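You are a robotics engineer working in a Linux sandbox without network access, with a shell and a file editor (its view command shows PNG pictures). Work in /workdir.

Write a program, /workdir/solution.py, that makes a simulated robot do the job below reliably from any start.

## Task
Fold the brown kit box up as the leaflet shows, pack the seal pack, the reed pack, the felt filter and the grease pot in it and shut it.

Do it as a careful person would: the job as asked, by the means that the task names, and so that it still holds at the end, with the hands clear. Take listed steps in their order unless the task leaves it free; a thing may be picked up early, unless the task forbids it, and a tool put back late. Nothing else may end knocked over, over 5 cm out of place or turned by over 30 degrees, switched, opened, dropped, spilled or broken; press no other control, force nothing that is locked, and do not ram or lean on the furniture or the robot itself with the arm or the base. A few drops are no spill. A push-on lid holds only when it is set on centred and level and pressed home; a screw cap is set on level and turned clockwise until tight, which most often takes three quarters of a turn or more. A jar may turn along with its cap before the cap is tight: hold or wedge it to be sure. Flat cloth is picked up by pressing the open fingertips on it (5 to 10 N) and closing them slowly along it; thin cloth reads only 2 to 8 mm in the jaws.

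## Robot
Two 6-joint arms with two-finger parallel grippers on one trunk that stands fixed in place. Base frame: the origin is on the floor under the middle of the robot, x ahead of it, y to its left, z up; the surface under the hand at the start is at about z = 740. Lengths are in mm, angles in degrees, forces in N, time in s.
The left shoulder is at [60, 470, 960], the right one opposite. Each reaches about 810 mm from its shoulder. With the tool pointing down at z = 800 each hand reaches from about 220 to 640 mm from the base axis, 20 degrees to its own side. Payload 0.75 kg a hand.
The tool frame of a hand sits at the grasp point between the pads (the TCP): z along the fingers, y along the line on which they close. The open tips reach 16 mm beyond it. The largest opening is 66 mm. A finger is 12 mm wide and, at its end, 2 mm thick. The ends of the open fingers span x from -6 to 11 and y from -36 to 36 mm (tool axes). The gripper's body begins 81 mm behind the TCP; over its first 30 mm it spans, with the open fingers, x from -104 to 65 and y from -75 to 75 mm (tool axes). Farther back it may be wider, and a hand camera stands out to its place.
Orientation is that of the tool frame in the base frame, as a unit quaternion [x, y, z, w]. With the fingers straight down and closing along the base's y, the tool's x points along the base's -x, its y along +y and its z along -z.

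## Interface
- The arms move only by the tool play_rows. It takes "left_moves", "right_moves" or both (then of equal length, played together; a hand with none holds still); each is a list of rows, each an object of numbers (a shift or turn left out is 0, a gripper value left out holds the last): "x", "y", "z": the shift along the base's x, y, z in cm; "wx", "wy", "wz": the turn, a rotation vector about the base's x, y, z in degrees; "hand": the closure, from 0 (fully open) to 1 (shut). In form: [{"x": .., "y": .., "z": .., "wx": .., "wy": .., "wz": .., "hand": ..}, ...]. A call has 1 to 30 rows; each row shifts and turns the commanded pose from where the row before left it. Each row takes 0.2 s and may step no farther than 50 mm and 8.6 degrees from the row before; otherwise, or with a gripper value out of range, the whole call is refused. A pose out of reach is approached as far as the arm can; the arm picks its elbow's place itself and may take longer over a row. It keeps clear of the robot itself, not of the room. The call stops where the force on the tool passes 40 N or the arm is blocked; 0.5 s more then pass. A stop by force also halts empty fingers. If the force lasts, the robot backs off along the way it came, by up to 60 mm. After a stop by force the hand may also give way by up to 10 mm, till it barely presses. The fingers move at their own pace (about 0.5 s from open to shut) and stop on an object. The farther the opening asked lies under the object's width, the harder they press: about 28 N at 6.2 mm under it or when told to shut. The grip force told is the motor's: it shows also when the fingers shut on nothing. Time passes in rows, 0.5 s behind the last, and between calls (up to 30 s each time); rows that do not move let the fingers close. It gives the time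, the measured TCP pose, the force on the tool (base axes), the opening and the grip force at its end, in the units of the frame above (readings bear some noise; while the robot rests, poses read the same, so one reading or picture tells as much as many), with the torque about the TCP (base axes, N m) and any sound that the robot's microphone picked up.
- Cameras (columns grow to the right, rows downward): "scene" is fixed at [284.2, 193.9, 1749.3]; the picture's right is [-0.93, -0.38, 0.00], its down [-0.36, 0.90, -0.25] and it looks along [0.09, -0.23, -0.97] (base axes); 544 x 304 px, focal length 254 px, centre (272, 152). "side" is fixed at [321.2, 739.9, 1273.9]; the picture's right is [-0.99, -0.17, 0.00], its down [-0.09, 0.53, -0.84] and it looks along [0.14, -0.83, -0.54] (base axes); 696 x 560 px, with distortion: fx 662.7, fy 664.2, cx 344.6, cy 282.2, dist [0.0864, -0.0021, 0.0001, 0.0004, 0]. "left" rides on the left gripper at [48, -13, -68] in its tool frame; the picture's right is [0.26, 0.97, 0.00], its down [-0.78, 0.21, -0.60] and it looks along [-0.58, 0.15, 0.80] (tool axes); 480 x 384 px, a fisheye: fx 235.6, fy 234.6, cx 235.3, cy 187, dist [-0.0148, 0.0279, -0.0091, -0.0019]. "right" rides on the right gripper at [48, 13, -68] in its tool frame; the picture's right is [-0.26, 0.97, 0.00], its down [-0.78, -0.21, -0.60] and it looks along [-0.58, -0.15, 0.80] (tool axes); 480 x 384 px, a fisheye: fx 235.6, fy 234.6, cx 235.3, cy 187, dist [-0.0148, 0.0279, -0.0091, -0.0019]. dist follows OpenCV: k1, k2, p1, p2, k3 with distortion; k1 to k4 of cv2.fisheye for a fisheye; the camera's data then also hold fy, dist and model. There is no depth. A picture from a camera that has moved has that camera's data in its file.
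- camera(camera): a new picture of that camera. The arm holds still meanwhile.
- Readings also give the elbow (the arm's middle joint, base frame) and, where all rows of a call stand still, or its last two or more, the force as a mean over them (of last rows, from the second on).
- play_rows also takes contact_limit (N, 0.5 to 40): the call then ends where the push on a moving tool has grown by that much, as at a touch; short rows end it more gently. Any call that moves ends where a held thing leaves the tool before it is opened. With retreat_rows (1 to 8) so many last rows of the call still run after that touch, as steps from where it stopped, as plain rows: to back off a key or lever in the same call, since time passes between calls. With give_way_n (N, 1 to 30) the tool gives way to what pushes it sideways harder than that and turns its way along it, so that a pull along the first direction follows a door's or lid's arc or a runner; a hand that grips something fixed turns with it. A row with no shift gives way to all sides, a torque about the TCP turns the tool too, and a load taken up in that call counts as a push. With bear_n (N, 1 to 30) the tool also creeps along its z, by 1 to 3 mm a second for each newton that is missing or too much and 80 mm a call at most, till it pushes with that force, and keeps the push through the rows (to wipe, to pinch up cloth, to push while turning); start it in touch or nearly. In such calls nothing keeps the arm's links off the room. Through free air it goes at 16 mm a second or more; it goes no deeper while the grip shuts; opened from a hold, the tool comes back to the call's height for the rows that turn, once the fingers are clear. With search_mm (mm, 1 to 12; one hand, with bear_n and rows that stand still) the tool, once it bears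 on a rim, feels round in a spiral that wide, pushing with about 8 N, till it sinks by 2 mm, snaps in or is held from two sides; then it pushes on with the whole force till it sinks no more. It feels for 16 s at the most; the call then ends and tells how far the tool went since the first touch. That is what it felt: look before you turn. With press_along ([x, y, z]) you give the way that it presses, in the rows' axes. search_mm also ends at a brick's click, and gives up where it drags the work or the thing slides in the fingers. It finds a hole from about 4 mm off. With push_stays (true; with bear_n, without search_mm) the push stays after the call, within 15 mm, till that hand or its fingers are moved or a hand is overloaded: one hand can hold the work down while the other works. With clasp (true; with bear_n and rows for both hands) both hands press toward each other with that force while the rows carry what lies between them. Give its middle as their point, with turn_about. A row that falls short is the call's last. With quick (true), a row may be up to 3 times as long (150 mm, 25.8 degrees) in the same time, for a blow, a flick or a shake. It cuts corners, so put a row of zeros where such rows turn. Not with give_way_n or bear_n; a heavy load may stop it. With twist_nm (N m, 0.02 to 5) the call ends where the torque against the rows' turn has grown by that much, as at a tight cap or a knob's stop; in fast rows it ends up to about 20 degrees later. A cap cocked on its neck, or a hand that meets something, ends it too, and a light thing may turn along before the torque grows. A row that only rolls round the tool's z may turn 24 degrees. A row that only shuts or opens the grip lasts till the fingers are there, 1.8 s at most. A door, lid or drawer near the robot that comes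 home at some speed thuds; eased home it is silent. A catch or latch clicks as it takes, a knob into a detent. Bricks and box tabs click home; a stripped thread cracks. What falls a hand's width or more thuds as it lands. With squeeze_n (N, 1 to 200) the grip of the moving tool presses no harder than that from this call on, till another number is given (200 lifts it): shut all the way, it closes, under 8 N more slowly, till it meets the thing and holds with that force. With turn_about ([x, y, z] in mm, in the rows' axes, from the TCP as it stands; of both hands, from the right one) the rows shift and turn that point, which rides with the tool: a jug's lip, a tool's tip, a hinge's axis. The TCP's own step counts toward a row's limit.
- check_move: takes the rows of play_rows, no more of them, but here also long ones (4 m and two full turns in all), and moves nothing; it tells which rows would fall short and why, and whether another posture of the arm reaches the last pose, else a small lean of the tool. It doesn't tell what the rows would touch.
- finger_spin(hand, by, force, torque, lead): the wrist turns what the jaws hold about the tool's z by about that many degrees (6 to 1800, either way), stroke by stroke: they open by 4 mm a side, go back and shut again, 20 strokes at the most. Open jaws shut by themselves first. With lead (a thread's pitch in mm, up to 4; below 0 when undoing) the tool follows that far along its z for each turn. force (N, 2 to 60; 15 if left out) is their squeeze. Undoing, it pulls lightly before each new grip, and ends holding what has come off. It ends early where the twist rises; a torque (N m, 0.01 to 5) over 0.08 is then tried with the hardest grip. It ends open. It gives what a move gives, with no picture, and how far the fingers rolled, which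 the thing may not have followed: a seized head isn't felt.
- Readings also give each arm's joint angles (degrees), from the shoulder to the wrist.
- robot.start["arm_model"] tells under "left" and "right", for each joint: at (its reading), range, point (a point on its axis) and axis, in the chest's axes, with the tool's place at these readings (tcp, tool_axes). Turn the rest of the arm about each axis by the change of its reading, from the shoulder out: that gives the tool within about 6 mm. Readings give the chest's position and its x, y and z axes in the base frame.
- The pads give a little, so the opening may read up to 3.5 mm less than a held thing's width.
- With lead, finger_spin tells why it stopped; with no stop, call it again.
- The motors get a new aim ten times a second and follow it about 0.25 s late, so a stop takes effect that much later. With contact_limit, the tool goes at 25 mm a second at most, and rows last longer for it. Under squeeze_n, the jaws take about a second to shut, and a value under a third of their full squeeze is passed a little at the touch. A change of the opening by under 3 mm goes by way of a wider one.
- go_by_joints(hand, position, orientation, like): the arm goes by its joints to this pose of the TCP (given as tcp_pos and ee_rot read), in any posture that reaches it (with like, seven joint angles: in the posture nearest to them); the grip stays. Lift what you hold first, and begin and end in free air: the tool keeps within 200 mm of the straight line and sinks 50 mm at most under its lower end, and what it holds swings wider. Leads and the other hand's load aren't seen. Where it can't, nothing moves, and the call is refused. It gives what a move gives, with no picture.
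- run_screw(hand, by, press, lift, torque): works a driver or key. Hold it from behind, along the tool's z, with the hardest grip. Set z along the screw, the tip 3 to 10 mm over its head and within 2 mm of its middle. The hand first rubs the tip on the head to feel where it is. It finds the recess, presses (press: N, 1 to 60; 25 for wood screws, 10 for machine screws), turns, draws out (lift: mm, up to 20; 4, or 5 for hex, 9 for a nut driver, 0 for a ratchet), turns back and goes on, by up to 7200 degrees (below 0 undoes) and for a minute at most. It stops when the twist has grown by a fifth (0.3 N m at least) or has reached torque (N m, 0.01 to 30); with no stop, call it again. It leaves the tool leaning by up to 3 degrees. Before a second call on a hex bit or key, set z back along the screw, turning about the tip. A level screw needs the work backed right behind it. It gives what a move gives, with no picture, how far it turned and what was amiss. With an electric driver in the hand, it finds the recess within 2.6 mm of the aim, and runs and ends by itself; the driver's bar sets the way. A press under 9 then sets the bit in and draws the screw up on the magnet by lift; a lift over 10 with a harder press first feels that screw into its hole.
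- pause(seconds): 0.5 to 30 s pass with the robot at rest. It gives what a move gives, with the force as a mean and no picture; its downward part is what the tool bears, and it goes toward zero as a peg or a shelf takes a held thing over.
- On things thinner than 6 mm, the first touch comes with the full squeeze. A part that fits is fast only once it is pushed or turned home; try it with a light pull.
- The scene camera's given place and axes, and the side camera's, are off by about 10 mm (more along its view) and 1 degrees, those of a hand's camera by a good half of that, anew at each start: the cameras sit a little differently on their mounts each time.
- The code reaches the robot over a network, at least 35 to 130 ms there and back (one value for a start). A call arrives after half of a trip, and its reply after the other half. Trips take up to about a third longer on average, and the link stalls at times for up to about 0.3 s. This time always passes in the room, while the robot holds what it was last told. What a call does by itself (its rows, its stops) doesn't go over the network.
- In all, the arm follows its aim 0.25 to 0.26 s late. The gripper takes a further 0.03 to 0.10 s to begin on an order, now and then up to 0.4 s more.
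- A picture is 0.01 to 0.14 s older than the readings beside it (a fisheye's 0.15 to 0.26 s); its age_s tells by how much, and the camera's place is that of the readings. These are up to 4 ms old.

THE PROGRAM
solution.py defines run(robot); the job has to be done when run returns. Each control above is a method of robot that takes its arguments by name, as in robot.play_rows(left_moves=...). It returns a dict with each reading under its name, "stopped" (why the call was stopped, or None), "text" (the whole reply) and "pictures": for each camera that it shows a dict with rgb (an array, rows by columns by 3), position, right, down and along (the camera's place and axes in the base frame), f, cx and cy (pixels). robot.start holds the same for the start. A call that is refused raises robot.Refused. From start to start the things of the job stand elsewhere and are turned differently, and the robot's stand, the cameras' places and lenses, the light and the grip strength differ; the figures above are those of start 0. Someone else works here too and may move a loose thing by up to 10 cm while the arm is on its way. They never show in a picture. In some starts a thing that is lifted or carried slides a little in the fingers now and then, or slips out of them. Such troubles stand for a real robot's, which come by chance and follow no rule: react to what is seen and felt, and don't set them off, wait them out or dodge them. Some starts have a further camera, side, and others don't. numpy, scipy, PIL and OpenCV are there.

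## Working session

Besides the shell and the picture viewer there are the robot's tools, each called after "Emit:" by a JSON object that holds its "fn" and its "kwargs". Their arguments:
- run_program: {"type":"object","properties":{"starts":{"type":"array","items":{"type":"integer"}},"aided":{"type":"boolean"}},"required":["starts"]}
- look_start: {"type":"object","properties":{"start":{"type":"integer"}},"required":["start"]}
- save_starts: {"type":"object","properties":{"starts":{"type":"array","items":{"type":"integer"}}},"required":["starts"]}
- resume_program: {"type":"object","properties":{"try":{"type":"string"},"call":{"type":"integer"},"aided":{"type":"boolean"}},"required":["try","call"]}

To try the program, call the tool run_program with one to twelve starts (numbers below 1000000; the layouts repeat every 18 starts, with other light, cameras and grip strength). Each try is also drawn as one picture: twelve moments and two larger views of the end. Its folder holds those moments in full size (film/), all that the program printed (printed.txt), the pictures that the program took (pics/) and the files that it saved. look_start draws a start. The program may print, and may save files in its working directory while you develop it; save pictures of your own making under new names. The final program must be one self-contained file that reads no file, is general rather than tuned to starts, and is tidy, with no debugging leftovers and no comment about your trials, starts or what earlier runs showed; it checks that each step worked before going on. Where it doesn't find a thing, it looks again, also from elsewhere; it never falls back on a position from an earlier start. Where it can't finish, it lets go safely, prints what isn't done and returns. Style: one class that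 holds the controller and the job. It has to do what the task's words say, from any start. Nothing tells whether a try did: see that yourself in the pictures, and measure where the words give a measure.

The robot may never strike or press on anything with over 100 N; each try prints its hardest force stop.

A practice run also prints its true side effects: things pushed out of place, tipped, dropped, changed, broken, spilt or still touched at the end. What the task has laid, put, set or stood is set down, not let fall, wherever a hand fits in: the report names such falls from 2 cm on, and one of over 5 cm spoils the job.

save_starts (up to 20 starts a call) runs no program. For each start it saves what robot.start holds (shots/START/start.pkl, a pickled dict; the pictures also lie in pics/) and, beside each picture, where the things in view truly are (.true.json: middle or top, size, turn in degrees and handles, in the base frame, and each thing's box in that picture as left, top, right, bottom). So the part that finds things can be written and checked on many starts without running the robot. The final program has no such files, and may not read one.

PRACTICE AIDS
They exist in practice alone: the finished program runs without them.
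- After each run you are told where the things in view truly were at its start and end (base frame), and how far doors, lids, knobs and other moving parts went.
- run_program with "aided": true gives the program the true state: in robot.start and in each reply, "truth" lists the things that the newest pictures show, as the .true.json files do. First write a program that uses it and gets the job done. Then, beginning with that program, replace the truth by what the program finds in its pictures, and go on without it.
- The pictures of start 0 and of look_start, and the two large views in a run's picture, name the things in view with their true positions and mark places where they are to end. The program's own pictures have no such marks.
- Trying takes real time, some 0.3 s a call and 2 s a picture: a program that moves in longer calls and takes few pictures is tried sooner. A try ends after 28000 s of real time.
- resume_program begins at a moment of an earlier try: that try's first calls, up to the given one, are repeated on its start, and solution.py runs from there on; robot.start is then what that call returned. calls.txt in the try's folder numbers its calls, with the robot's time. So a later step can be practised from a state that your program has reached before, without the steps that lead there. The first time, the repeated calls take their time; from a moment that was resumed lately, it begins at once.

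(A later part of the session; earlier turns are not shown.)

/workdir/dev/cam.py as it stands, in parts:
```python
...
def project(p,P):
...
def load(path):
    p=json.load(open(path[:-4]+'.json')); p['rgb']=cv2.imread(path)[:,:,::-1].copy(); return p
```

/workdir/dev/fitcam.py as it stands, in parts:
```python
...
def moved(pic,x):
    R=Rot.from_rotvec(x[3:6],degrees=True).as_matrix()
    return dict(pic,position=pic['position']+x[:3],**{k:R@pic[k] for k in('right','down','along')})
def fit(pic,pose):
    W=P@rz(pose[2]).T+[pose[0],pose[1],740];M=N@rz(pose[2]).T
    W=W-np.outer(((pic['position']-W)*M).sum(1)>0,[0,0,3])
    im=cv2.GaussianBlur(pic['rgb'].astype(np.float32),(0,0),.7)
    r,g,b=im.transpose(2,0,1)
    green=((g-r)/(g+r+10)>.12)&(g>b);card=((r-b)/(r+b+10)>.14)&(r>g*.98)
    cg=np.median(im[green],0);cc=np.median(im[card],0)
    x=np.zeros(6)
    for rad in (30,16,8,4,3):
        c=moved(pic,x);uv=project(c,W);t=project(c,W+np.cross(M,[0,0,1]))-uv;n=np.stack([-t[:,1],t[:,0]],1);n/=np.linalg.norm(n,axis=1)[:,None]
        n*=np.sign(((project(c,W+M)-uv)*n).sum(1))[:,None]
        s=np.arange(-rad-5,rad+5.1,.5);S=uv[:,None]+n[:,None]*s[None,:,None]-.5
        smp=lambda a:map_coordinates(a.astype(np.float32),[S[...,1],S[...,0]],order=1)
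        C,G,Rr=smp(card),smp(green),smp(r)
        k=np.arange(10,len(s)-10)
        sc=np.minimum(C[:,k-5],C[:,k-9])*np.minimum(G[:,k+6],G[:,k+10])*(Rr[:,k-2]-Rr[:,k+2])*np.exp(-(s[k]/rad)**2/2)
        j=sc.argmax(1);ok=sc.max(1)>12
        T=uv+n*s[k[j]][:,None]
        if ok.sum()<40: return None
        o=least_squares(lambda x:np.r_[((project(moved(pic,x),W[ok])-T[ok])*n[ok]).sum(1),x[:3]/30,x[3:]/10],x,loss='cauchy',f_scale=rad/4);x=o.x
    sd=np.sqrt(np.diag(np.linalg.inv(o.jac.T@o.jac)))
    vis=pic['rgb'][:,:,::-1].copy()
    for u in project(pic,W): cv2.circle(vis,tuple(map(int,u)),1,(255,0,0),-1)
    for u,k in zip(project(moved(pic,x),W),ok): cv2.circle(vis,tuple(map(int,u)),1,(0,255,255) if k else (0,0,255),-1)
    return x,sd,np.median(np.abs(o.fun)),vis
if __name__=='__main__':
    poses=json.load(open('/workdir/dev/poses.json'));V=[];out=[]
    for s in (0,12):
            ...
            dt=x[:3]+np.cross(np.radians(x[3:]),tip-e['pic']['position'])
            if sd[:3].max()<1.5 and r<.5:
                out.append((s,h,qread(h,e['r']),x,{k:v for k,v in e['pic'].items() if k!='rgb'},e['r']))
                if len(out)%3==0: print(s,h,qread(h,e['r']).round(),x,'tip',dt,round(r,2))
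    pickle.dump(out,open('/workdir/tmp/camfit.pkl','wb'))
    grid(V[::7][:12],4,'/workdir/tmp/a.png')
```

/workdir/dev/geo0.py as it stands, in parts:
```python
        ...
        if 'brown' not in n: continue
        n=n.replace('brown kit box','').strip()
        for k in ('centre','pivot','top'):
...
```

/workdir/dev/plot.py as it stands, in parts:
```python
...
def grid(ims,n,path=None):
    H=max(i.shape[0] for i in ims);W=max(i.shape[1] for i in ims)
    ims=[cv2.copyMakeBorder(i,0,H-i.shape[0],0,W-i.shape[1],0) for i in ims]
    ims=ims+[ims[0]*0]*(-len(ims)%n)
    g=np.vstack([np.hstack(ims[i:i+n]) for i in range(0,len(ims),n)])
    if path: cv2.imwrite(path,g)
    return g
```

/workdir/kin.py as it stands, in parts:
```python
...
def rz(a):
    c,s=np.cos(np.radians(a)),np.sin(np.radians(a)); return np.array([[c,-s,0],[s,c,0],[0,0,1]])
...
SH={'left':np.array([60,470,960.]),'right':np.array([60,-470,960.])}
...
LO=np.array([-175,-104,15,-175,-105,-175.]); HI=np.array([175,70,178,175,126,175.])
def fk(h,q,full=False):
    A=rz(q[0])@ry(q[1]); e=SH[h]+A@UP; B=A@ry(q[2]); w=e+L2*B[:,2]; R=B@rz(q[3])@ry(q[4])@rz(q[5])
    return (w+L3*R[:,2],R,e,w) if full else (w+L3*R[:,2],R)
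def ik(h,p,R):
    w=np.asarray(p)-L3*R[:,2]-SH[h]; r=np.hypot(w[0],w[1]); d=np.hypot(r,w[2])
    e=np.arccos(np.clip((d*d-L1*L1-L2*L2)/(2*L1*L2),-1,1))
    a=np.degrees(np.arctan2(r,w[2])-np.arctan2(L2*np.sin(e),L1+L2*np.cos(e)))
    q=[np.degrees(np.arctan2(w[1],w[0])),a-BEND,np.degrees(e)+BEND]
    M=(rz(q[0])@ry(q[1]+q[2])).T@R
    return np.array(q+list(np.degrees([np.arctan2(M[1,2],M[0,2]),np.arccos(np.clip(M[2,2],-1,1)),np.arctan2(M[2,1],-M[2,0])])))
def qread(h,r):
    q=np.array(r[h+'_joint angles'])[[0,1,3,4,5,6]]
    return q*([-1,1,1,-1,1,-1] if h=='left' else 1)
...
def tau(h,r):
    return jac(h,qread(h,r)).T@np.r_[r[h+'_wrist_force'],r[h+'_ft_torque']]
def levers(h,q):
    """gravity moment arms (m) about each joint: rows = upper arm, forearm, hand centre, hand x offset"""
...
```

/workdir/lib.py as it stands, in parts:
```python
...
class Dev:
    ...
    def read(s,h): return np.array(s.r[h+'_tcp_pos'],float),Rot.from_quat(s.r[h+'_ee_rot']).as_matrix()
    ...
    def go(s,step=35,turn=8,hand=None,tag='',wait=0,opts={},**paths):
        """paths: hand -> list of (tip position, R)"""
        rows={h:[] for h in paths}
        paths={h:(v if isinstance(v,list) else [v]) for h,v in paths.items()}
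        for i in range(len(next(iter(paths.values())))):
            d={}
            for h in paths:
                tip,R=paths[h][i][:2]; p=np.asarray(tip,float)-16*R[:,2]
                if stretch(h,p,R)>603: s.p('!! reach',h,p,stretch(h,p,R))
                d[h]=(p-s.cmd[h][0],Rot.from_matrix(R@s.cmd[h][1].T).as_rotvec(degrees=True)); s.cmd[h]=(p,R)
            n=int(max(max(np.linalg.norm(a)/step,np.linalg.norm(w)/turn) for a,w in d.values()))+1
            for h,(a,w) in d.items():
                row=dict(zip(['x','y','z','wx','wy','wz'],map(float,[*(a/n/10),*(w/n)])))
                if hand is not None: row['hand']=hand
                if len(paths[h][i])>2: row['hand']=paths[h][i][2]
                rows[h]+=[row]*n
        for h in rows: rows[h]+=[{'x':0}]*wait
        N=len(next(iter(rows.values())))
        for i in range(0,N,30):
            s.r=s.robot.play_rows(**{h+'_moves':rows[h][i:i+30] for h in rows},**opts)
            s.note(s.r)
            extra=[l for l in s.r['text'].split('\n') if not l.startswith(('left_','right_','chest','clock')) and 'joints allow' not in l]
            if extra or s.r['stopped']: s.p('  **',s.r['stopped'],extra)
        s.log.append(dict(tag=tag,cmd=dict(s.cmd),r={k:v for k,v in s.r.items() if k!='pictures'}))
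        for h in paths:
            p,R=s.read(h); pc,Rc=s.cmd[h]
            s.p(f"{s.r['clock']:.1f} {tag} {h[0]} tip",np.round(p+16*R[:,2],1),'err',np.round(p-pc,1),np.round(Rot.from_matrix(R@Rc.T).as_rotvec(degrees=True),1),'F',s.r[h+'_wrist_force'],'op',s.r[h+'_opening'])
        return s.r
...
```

View /workdir/tmp/a.png

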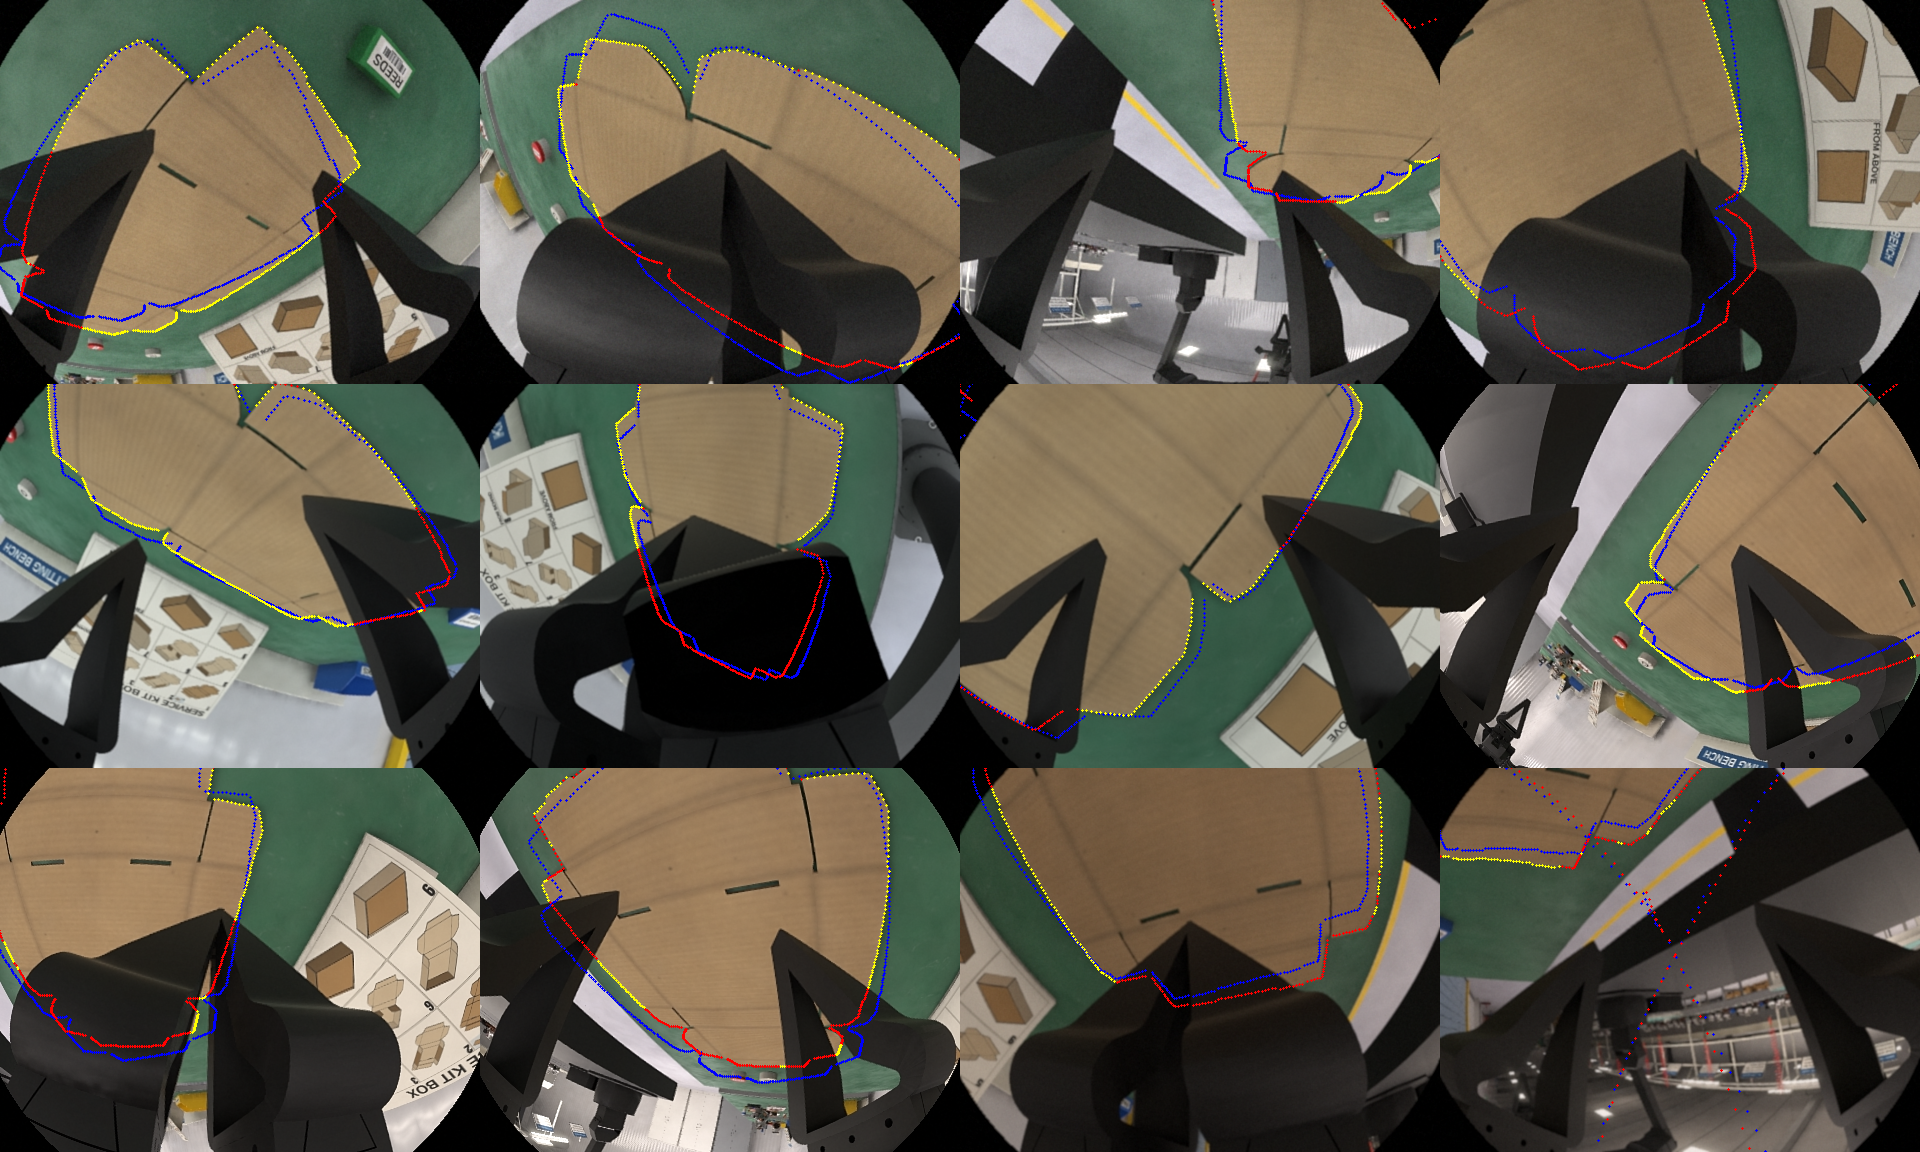

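```bash
cd /workdir; python3 - <<'E'
import re
s=open('/workdir/dev/fitcam.py').read()
s=s.replace("T=uv+n*s[k[j]][:,None]","""D=Rr[:,:-4]-Rr[:,4:];I=np.arange(len(j))[:,None];K=k[j][:,None]+np.arange(-4,5);w=np.clip(D[I,K-2]-.4*D[I,K-2].max(1,keepdims=True),1e-6,None)
        T=uv+n*((w*s[K]).sum(1)/w.sum(1))[:,None]""").replace("<1.5 and r<.5","<3 and r<.6").replace("if len(out)%3==0: print(","if 0: print(").replace("    pickle.dump(out","    print(len(out))\n    pickle.dump(out")
open('/workdir/dev/fitcam.py','w').write(s)
E
python3 dev/fitcam.py; cat > dev/fitcal.py <<'E'
import sys; sys.path[:0]=['/workdir','/workdir/dev']
from kin import *; from fitcam import moved
import pickle
from scipy.optimize import least_squares
np.set_printoptions(precision=2,suppress=True,linewidth=170)
out=pickle.load(open('/workdir/tmp/camfit.pkl','rb'))
for s in (0,12):
  for h in SH:
    D=[o for o in out if o[0]==s and o[1]==h]
    Q=[o[2] for o in D];G=[levers(h,q) for q in Q]
    T=[moved(o[4],o[3]) for o in D];ax=lambda p:np.array([p['right'],p['down'],p['along']]).T
    mp=np.mean([fk(h,q)[1].T@(o[4]['position']-fk(h,q)[0]) for q,o in zip(Q,D)],0)
    mR=Rot.from_matrix([fk(h,q)[1].T@ax(o[4]) for q,o in zip(Q,D)]).mean().as_matrix()
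    print('==',s,h,len(D),mp)
    for name,pr in (('mount',[10]*6+[1e-3]*18),('+off',[10]*6+[3]*5+[1e-3]*13),('+flex',[10]*6+[3]*5+[1e-3]+[1e-3,.3,.3,3,3,1e-3]+[1e-3]*6),('+play',[10]*6+[3]*5+[1e-3]+[1e-3,.3,.3,3,3,1e-3]+[1e-3]*3+[1]*3)):
        def res(x):
            r=[]
            for q,g,t in zip(Q,G,T):
                p,R=fk(h,q+x[6:12]+x[12:18]*g+x[18:24]*np.tanh(g/[1,1,1,.03,.03,.005]))
                r.append(np.r_[p+R@(mp+x[:3])-t['position'],3*Rot.from_matrix(R@Rot.from_rotvec(x[3:6],degrees=True).as_matrix()@mR@ax(t).T).as_rotvec(degrees=True)])
            return np.array(r)
        x=least_squares(lambda x:np.r_[res(x).ravel(),x/pr],np.zeros(24),loss='soft_l1',x_scale=pr).x
        print(name,np.median(np.abs(res(x)),0)*1.48/[1,1,1,3,3,3],x[np.array(pr)>.01])
E
python3 dev/fitcal.py
```

```text
62
== 0 left 17 [ 47.63 -12.69 -68.99]
mount [5.44 3.22 3.75 1.86 2.18 0.83] [-0.69  3.   12.09 -1.22  0.13  9.79]
+off [1.29 0.85 0.76 0.09 0.24 0.39] [-0.04  4.74  7.33  0.48 -0.37  5.77 -1.77  0.29 -0.17  4.17 -0.84]
+flex [1.39 0.84 0.77 0.15 0.27 0.39] [-0.06  4.67  7.38  0.53 -0.37  5.73 -1.78  0.32 -0.52  4.25 -0.92 -0.01  0.12 -0.28  0.32]
+play [1.22 0.87 0.72 0.13 0.3  0.27] [-0.1   4.61  7.26  0.53 -0.39  5.59 -1.79  0.37 -0.55  4.29 -0.9  -0.01  0.13  0.39  0.43 -0.22 -0.04 -0.26]
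== 0 right 16 [ 48.05  12.47 -68.59]
mount [3.62 1.57 2.61 0.91 0.94 0.62] [-7.93  4.98  7.89  1.62 -0.95 -3.69]
+off [1.44 1.24 1.62 0.29 0.71 0.27] [-7.73  3.09  5.14  0.54  0.15 -1.82  0.96  0.15  0.19 -2.17 -0.77]
+flex [1.36 1.25 1.45 0.39 0.51 0.23] [-7.86  3.01  5.93  0.58  0.09 -1.88  0.95  0.05  0.16 -2.11 -0.82 -0.    0.02  0.63  1.06]
+play [1.38 1.14 1.43 0.39 0.43 0.24] [-7.88  3.03  6.02  0.56  0.08 -1.87  0.96  0.06  0.06 -2.13 -0.79 -0.    0.05  1.03  0.45 -0.09  0.13  0.  ]
== 12 left 15 [ 47.59 -13.04 -68.69]
mount [11.05  7.67  8.26  3.24  3.7   0.68] [ 5.35  9.54 -5.5   4.06 -0.06 -6.82]
+off [2.43 0.54 2.28 0.25 0.25 0.68] [-0.26  8.08 -0.73 -0.04 -0.05 -0.56  2.76  0.36 -0.23 -6.76  1.82]
+flex [2.73 0.77 1.9  0.32 0.45 0.71] [ 0.13  8.2  -2.7  -0.03  0.06 -0.58  2.68  2.24 -1.52 -6.6   1.62 -0.21  0.38 -1.24 -0.71]
+play [2.71 0.83 1.98 0.38 0.3  0.6 ] [ 0.14  7.83 -3.18  0.07  0.05 -0.85  2.66  2.44 -1.81 -6.39  1.53 -0.23  0.45 -1.49 -1.5  -0.09  0.21 -0.4 ]
== 12 right 14 [ 47.51  12.53 -68.6 ]
mount [2.15 4.33 5.37 2.71 1.25 0.53] [ 1.98 -0.63  8.32  2.23 -1.18 -3.8 ]
+off [1.44 1.66 1.12 0.47 0.53 0.22] [ 2.19  0.68  7.96  0.18 -0.4  -1.41  1.01  0.32 -0.83 -3.52  1.22]
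+flex [1.79 1.83 1.4  0.28 0.36 0.17] [ 2.31  0.29  7.92  0.2  -0.46 -1.41  1.03  1.29 -0.94 -3.49  1.25 -0.12  0.    0.76  0.45]
+play [1.85 1.8  1.39 0.28 0.39 0.2 ] [ 2.33  0.28  7.81  0.19 -0.46 -1.41  1.03  1.31 -0.95 -3.5   1.24 -0.12  0.    0.49  0.35  0.05  0.01 -0.05]
```

```bash
cd /workdir; cat > dev/carve.py <<'E'
import sys; sys.path[:0]=['/workdir','/workdir/dev']
from kin import *; from fitcam import *
L=pickle.load(open('/workdir/runs/003_start0/log.pkl','rb'))
L=[e for e in L if e.get('cam')=='side']
poses=json.load(open('/workdir/dev/poses.json'))
p0=pickle.load(open('/workdir/shots/0/start.pkl','rb'))['pictures']['side']
x=fit(p0,poses[0])[0];cam=moved(p0,x)
off=np.array([-1.77,.29,-.17,4.17,-.84,5.77])
ims=[]
for i,axis in ((0,0),(12,0),(2,1),(13,1),(15,1),(14,1)):
    e=L[i];p,R=fk('left',qread('left',e['r'])+off)
    print(i,R.T@(cam['position']-p))
    a,z=np.meshgrid(np.arange(-130,100,1/2.5),np.arange(-230,40,1/2.5))
    yoff=np.sign((R.T@(cam['position']-p))[1])*36 if axis==0 else 0
    Pw=p+a[...,None]*R[:,axis]+z[...,None]*R[:,2]+yoff*R[:,1]
    uv=project(cam,Pw).astype(np.float32)
    im=cv2.remap(e['pic']['rgb'][:,:,::-1],uv[...,0],uv[...,1],cv2.INTER_CUBIC)
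    im=(255*(im/255)**.55).astype(np.uint8)
    for t in range(-120,100,20):
        X=int((t+130)*2.5);im[::3,X]=(0,255,255);cv2.putText(im,str(t),(X-10,12),0,.4,(0,0,255))
    for t in range(-220,40,20):
        Y=int((t+230)*2.5);im[Y,::3]=(0,255,255);cv2.putText(im,str(t),(0,Y+4),0,.4,(0,0,255))
    ims.append(im)
grid(ims,3,'/workdir/tmp/a.png')
E
python3 dev/carve.py
```

```text
0 [  42.56  376.42 -301.79]
12 [ 113.53 -419.85  -63.96]
2 [ 372.65  -41.78 -302.6 ]
13 [-289.45 -330.74  -52.91]
15 [-291.6  -331.22  -51.49]
14 [ 309.8  -308.33  -61.71]
```

View /workdir/tmp/a.png

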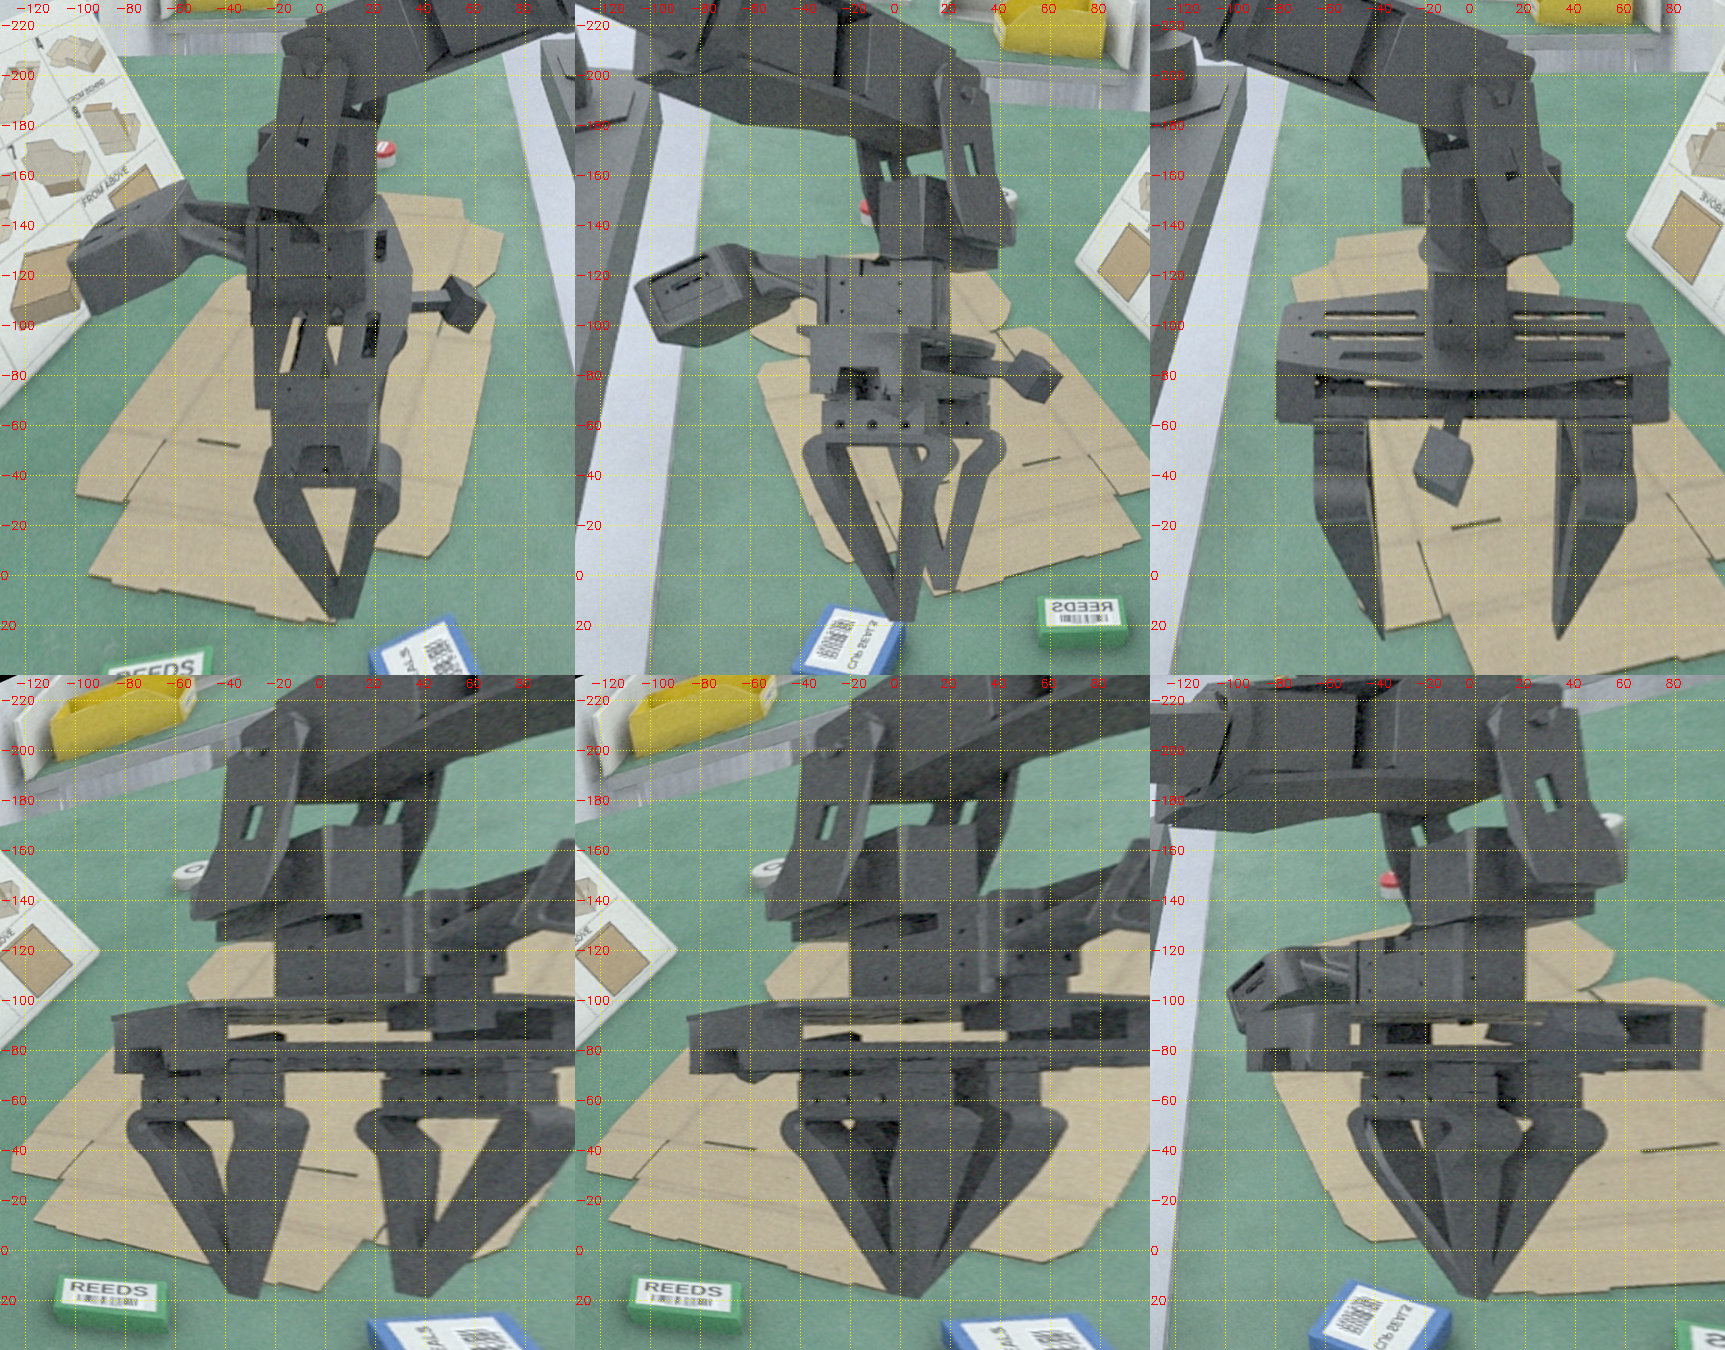

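```bash
cd /workdir; cat > lib.py <<'E'
import numpy as np, json, pickle, time
from kin import *
np.set_printoptions(precision=1,suppress=True,linewidth=200)
def unit(v): v=np.asarray(v,float); return v/np.linalg.norm(v)
TIP=np.array([2.5,0,16.])
SAG=np.array([0,.158,.175,.95,.33,.27]); B0=np.array([.13,.4,.57,.17,.2,.27]); B1=np.array([0,.11,0,0,0,0])
OFF={0:{'left':[-1.77,.29,-.17,4.17,-.84,5.77],'right':[.96,.15,.19,-2.17,-.77,-1.82]},
     12:{'left':[2.76,.36,-.23,-6.76,1.82,-.56],'right':[1.01,.32,-.83,-3.52,1.22,-1.41]}}
def frame(z,x):
    """tool frame from finger direction z and a hint for tool x (side of the small camera)"""
    z=unit(z);y=unit(np.cross(z,x));return np.array([np.cross(y,z),y,z]).T
class Dev:
    def __init__(s,robot,start,resume=None):
        s.robot=robot; s.r=robot.start; s.log=[]; s.truth={}; s.off={h:np.array(v) for h,v in OFF[start].items()}
        s.q={h:qread(h,s.r)+s.off[h] for h in SH}; s.dir={h:np.zeros(6) for h in SH}
        s.cmd={h:fk(h,qread(h,s.r)-SAG*levers(h,s.q[h])) for h in SH}
        s.f=open('log.txt','w'); s.n=0; s.snaps={}
        if resume:
            s.n=resume[1]; s.q,s.dir,s.cmd,s.truth,s.r=pickle.load(open(f'/workdir/runs/{resume[0]}/snaps.pkl','rb'))[s.n]
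        s.note(robot.start)
    def snap(s):
        s.n+=1; s.snaps[s.n]=(dict(s.q),dict(s.dir),dict(s.cmd),dict(s.truth),{k:v for k,v in s.r.items() if k!='pictures'})
    def p(s,*a):
        print(*a,file=s.f); s.f.flush()
    def note(s,o):
        for t in o.get('truth') or []: s.truth[t['name'].replace('brown kit box ','')]=t
    def box(s):
        t=s.truth['brown kit box']; return np.array([*t['centre'][:2],740.]),rz(t['yaw'])
    def P(s,p,z,x,hand=None):
        c,A=s.box(); return (c+A@np.array(p,float),A@frame(z,x),hand)
    def pose(s,h,q=None):
        p,R=fk(h,s.q[h] if q is None else q); return p+R@TIP,R
    def go(s,step=25,turn=5,tag='',wait=0,opts={},**paths):
        paths={h:(v if isinstance(v,list) else [v]) for h,v in paths.items()}
        rows={h:[] for h in paths}
        def emit(h,q,hand,d):
            g=levers(h,q); s.dir[h]=np.clip(s.dir[h]+d/.15,-1,1)
            c=q-s.off[h]-SAG*g+s.dir[h]*(B0+B1*np.abs(g))
            if (c<LO).any() or (c>HI).any(): s.save(); raise RuntimeError(f'reach {tag} {h} {c}')
            p,R=fk(h,c);p0,R0=s.cmd[h]
            row=dict(zip(['x','y','z','wx','wy','wz'],map(float,[*((p-p0)/10),*Rot.from_matrix(R@R0.T).as_rotvec(degrees=True)])))
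            if hand is not None: row['hand']=float(hand)
            rows[h].append(row); s.cmd[h]=(p,R); s.q[h]=q
        for i in range(len(next(iter(paths.values())))):
            seg={}
            for h in paths:
                p,R,hand=(*paths[h][i],None)[:3];p0,R0=s.pose(h)
                q1=ik(h,p-R@TIP,R);w=Rot.from_matrix(R@R0.T).as_rotvec(degrees=True)
                seg[h]=(p0,R0,np.asarray(p)-p0,w,hand,s.q[h],q1)
            n=int(max(max(np.linalg.norm(v[2])/step,np.linalg.norm(v[3])/turn,(np.linalg.norm(v[3])>60)*1.2*np.abs(v[5]-v[6])[3:].max()/turn) for v in seg.values()))+1
            for h,(p0,R0,d,w,hand,q0,q1) in seg.items():
                for k in range(1,n+1):
                    R=Rot.from_rotvec(w*k/n,degrees=True).as_matrix()@R0
                    q=ik(h,p0+d*k/n-R@TIP,R) if np.linalg.norm(w)<60 else q0+(q1-q0)*k/n
                    if i==0 and k==1: emit(h,s.q[h],None,q-s.q[h])
                    emit(h,q,hand,q-s.q[h])
        for h in rows: rows[h]+=[{'x':0}]*wait
        N=len(next(iter(rows.values())))
        for i in range(0,N,30):
            s.r=s.robot.play_rows(**{h+'_moves':rows[h][i:i+30] for h in rows},**opts)
            s.note(s.r); s.snap()
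            extra=[l for l in s.r['text'].split('\n') if not l.startswith(('left_','right_','chest','clock','stops so')) and 'joints allow' not in l]
            if extra: s.p('  **',extra)
        c,A=s.box()
        for h in paths:
            p,R=s.pose(h,qread(h,s.r)+s.off[h])
            s.p(f"#{s.n} {s.r['clock']:.1f} {tag} {h[0]}",A.T@(p-c),'err',A.T@(p-s.pose(h)[0]),'F',A.T@s.r[h+'_wrist_force'],'op',s.r[h+'_opening'])
        return s.r
    def state(s,c='scene',tag=''):
        o=s.robot.camera(camera=c); s.note(o); s.snap(); t=s.truth['brown kit box']
        s.p(f'#{s.n}   >>',tag,t['centre'],t['yaw'],t['tilt'],{t['name'][14:]:t['now'] for t in o['truth'] if abs(t.get('now',0))>0.6})
    def pause(s,t): s.r=s.robot.pause(seconds=t); s.snap()
    def save(s): pickle.dump(s.snaps,open('snaps.pkl','wb'))
E
cat > solution.py <<'E'
import sys,os
sys.path.insert(0,'/workdir')
from lib import *
def run(robot):
    d=Dev(robot,12)
    zl=[-.6,.25,-1]; xl=[0,1,0]
    zr=[-.25,-.45,-1]; xr=[1,0,0]
    d.go(right=d.P([20,65,60],zr,xr,1),left=d.P([160,-30,60],zl,xl,1))
    d.go(right=d.P([20,65,8],zr,xr,1),left=d.P([155,-30,8],zl,xl,1),step=10)
    for z in (4,1,-2,-5):
        d.go(right=d.P([20,65,z*2-4],zr,xr,1),left=d.P([155,-30,z],zl,xl,1),step=3,tag=z)
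    d.state('left')
    arc=lambda a,r:d.P([91.5+r*np.cos(np.radians(a)),-30,1.5+r*np.sin(np.radians(a))],zl,xl)
    d.go(left=d.P([155,-30,-3],zl,xl),step=3)
    d.go(left=d.P([136,-30,-3],zl,xl),step=3,tag='push');d.state('left')
    d.go(left=[arc(5,42),arc(15,42)],step=3,tag='lift');d.state('left')
    for a in (30,60,90,120,150):
        d.go(left=[arc(b,40) for b in range(15,a+1,15)],step=12,tag=a);d.state('side','held')
        d.go(left=[arc(b,40) for b in range(a,14,-15)],step=12,tag=a);d.state('side','free')
        d.pause(3);d.state('scene','later')
    d.pause(20);d.state('scene','later')
    d.save()
E
```

```text
(no output)
```

Emit:
{"fn": "run_program", "kwargs": {"starts": [12], "aided": true}}

```text
start 12: the program ran to its end; ended at 83 s after 45 calls; force stops 0; side effects: none; picture: runs/005_start12/film.png
truly, at the start (base frame, mm): brown kit box middle [409.0, -28.0, 741.0], turned -171.0 degrees; seal pack middle [495.0, 354.0, 750.0], turned -125.0 degrees; brown kit box inside top [409.0, -30.0, 743.0], turned -171.0 degrees; reed pack middle [653.0, 356.0, 749.0], turned -38.0 degrees; felt filter middle [459.0, -431.0, 750.0], turned 19.0 degrees; grease pot middle [387.0, -447.0, 750.0], turned -8.0 degrees; brown kit box inner wall middle [383.0, 137.0, 741.0], turned to -0.0 degrees (shut 90.0, open 0.0); brown kit box wall top middle [388.0, 108.0, 741.0], turned to -0.0 degrees (shut 90.0, open 0.0); brown kit box front wall middle [392.0, 79.0, 741.0], turned to -0.0 degrees (shut 90.0, open 0.0); brown kit box right front ear middle [276.0, 59.0, 741.0], turned to -0.0 degrees (shut 90.0, open 0.0); brown kit box right back ear middle [309.0, -153.0, 741.0], turned to 0.0 degrees (shut 90.0, open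 0.0); brown kit box right side middle [292.0, -47.0, 741.0], turned to 0.0 degrees (shut 90.0, open 0.0); brown kit box left front ear middle [509.0, 96.0, 741.0], turned to -0.0 degrees (shut 90.0, open 0.0); brown kit box right lid wing middle [337.0, -257.0, 741.0], turned to 0.0 degrees (shut 90.0, open 0.0); brown kit box back wall middle [426.0, -135.0, 741.0], turned to -0.0 degrees (shut 90.0, open 0.0); brown kit box lid middle [442.0, -237.0, 741.0], turned to 0.0 degrees (shut 90.0, open 0.0)
truly, at the end (base frame, mm): brown kit box middle [409.0, -28.0, 741.0], turned -171.0 degrees; seal pack middle [495.0, 354.0, 750.0], turned -125.0 degrees; brown kit box inside top [409.0, -30.0, 743.0], turned -171.0 degrees; reed pack middle [653.0, 356.0, 749.0], turned -38.0 degrees; felt filter middle [459.0, -431.0, 750.0], turned 19.0 degrees; grease pot middle [387.0, -447.0, 750.0], turned -8.0 degrees; brown kit box back wall middle [426.0, -135.0, 741.0], turned to -0.0 degrees (shut 90.0, open 0.0); brown kit box right side middle [292.0, -47.0, 741.0], turned to 0.0 degrees (shut 90.0, open 0.0); brown kit box right front ear middle [276.0, 59.0, 741.0], turned to -0.0 degrees (shut 90.0, open 0.0); brown kit box right back ear middle [309.0, -153.0, 741.0], turned to 0.0 degrees (shut 90.0, open 0.0); brown kit box lid middle [442.0, -237.0, 741.0], turned to 0.0 degrees (shut 90.0, open 0.0); brown kit box left back ear middle [543.0, -116.0, 741.0], turned to 0.0 degrees (shut 90.0, open 0.0); brown kit box left side middle [526.0, -10.0, 741.0], turned to 0.0 degrees (shut 90.0, open 0.0); brown kit box right lid wing middle [337.0, -257.0, 741.0], turned to 0.0 degrees (shut 90.0, open 0.0); brown kit box front wall middle [392.0, 79.0, 741.0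], turned to -0.0 degrees (shut 90.0, open 0.0); brown kit box wall top middle [388.0, 108.0, 741.0], turned to -0.0 degrees (shut 90.0, open 0.0)
truly, parts that move: brown kit box inner wall turns from 90 (shut) to 0 (open) degrees: -0 at the start, -0 to -0 on the way, -0 at the end; brown kit box wall top turns from 90 (shut) to 0 (open) degrees: -0 at the start, -0 to -0 on the way, -0 at the end; brown kit box front wall turns from 90 (shut) to 0 (open) degrees: -0 at the start, -0 to -0 on the way, -0 at the end; brown kit box right front ear turns from 90 (shut) to 0 (open) degrees: -0 at the start, -0 to -0 on the way, -0 at the end; brown kit box right back ear turns from 90 (shut) to 0 (open) degrees: 0 at the start, 0 to 0 on the way, 0 at the end; brown kit box right side turns from 90 (shut) to 0 (open) degrees: 0 at the start, 0 to 0 on the way, 0 at the end; brown kit box left front ear turns from 90 (shut) to 0 (open) degrees: -0 at the start, -0 to -0 on the way, -0 at the end; brown kit box right lid wing turns from 90 (shut) to 0 (open) degrees: 0 at the start, 0 to 0 on the way, 0 at the end
```

```bash
cd /workdir; cat > dev/show.py <<'E'
import sys,glob,os; sys.path[:0]=['/workdir/dev']
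from plot import *
run=sys.argv[1]
run=sorted(glob.glob('/workdir/runs/*'))[-1] if run=='last' else glob.glob('/workdir/runs/'+run+'*')[0]
F=[f for f in sorted(glob.glob(run+'/pics/*.png')) if '/000_' not in f and any(k in os.path.basename(f) for k in sys.argv[2].split(','))]
if len(sys.argv)>3: F=eval('F['+sys.argv[3]+']')
W=int(sys.argv[4]) if len(sys.argv)>4 else 400
ims=[]
for f in F:
    im=cv2.imread(f);im=cv2.resize(im,(W,int(W*im.shape[0]/im.shape[1])),interpolation=cv2.INTER_AREA if W<im.shape[1] else cv2.INTER_CUBIC)
    cv2.putText(im,os.path.basename(f)[:-4],(3,14),0,.5,(0,255,255));ims.append(im)
grid(ims,min(len(ims),1600//W),'/workdir/tmp/a.png')
E
cat $(ls -d runs/* | tail -1)/log.txt; python3 dev/show.py last left,side 0:12
```

```text
  ** ["left hand out of reach, approached as far as the arm can: row 21 (row 21: the arm would meet the robot's body; short by 6.0 mm and 5.0 degrees)"]
#2 11.4  r [21.8 66.8 54. ] err [ 1.8  1.8 -6. ] F [1.4 0.3 3.6] op 0.0
#2 11.4  l [154.9 -33.9  57.5] err [-5.1 -3.9 -2.5] F [-0.5  2.9  3. ] op 0.0
  ** ["left hand out of reach, approached as far as the arm can: row 2 (row 2: the arm would meet the robot's body; short by 9.0 mm and 0.0 degrees)"]
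#3 12.4  r [20.7 65.9 47.6] err [ 0.7  0.9 39.6] F [-2.3 -1.   3.4] op 0.0
#3 12.4  l [155.3 -34.4  56.3] err [ 0.3 -4.4 48.3] F [-0.6 -2.8  2.3] op 0.0
#4 13.6 4 r [20.6 65.9 43. ] err [ 0.6  0.9 39. ] F [1.8 0.4 3.7] op 0.0
#4 13.6 4 l [155.3 -35.1  55.8] err [ 0.3 -5.1 51.8] F [-0.3 -2.4  2.9] op 0.0
#5 15.1 1 r [19.7 65.5 37.8] err [-0.3  0.5 39.8] F [2.  0.7 3.2] op 0.0
#5 15.1 1 l [155.3 -35.1  55.8] err [ 0.3 -5.1 54.8] F [ 0.3 -2.4  3. ] op 0.0
#6 16.2 -2 r [19.2 64.7 31.6] err [-0.8 -0.3 39.6] F [2.3 1.6 3.8] op 0.0
#6 16.2 -2 l [155.3 -35.1  55.8] err [ 0.3 -5.1 57.8] F [-0.3 -2.   3.4] op 0.0
#7 17.5 -5 r [18.7 66.5 25.2] err [-1.3  1.5 39.2] F [3.5 3.1 3. ] op 0.0
#7 17.5 -5 l [155.3 -35.1  55.8] err [ 0.3 -5.1 60.8] F [ 0.1 -2.8  3.9] op 0.0
#8   >>  [409.0, -28.0, 741.0] -171.0 0 {}
#9 18.6  l [155.6 -37.4  55.9] err [ 0.6 -7.4 58.9] F [-1.3  0.6 -6. ] op 0.0
#10 20.8 push l [137.9 -35.3  58. ] err [ 1.9 -5.3 61. ] F [ 0.4 -4.6 -3.9] op 0.0
#11   >>  [409.0, -28.0, 741.0] -171.0 0 {}
#12 22.9 lift l [132.9 -38.2  70.6] err [ 0.8 -8.2 58.2] F [ 0.4 10.1 -5.2] op 0.0
#13   >>  [409.0, -28.0, 741.0] -171.0 0 {}
#14 24.3 30 l [128.4 -41.8  77.5] err [  2.2 -11.8  56. ] F [ 0.5  0.9 -5.7] op 0.0
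#15   >> held [409.0, -28.0, 741.0] -171.0 0 {}
#16 25.6 30 l [131.5 -38.   71.5] err [ 1.4 -8.  59.6] F [0.5 2.9 2.7] op 0.0
#17   >> free [409.0, -28.0, 741.0] -171.0 0 {}
#19   >> later [409.0, -28.0, 741.0] -171.0 0 {}
#20 30.9 60 l [111.6 -36.8  95.8] err [ 0.1 -6.8 59.6] F [-0.7 -1.3 -5.5] op 0.0
#21   >> held [409.0, -28.0, 741.0] -171.0 0 {}
#22 32.5 60 l [132.1 -38.9  70.2] err [ 1.9 -8.9 58.4] F [-0.5  2.   3.9] op 0.0
#23   >> free [409.0, -28.0, 741.0] -171.0 0 {}
#25   >> later [409.0, -28.0, 741.0] -171.0 0 {}
#26 38.3 90 l [ 94.5 -34.5 100.9] err [ 3.  -4.5 59.4] F [ 0.4 -1.6 -4. ] op 0.0
#27   >> held [409.0, -28.0, 741.0] -171.0 0 {}
#28 40.4 90 l [130.9 -38.3  71.4] err [ 0.8 -8.3 59.6] F [0.1 3.6 3.1] op 0.0
#29   >> free [409.0, -28.0, 741.0] -171.0 0 {}
#31   >> later [409.0, -28.0, 741.0] -171.0 0 {}
#32 46.5 120 l [ 74.9 -37.1  93.9] err [ 3.4 -7.1 57.7] F [  2.1 -11.4   3.2] op 0.0
#33   >> held [409.0, -28.0, 741.0] -171.0 0 {}
#34 49.1 120 l [131.8 -40.2  72.6] err [  1.7 -10.2  60.7] F [0.6 2.8 3.8] op 0.0
#35   >> free [409.0, -28.0, 741.0] -171.0 0 {}
#37   >> later [409.0, -28.0, 741.0] -171.0 0 {}
#38 55.7 150 l [ 58.6 -36.6  81.5] err [ 1.8 -6.6 60. ] F [  2.5 -10.9   3.1] op 0.0
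#39   >> held [409.0, -28.0, 741.0] -171.0 0 {}
#40 58.6 150 l [133.  -40.1  72.5] err [  2.8 -10.1  60.6] F [-0.1  3.1  3. ] op 0.0
#41   >> free [409.0, -28.0, 741.0] -171.0 0 {}
#43   >> later [409.0, -28.0, 741.0] -171.0 0 {}
#45   >> later [409.0, -28.0, 741.0] -171.0 0 {}
```

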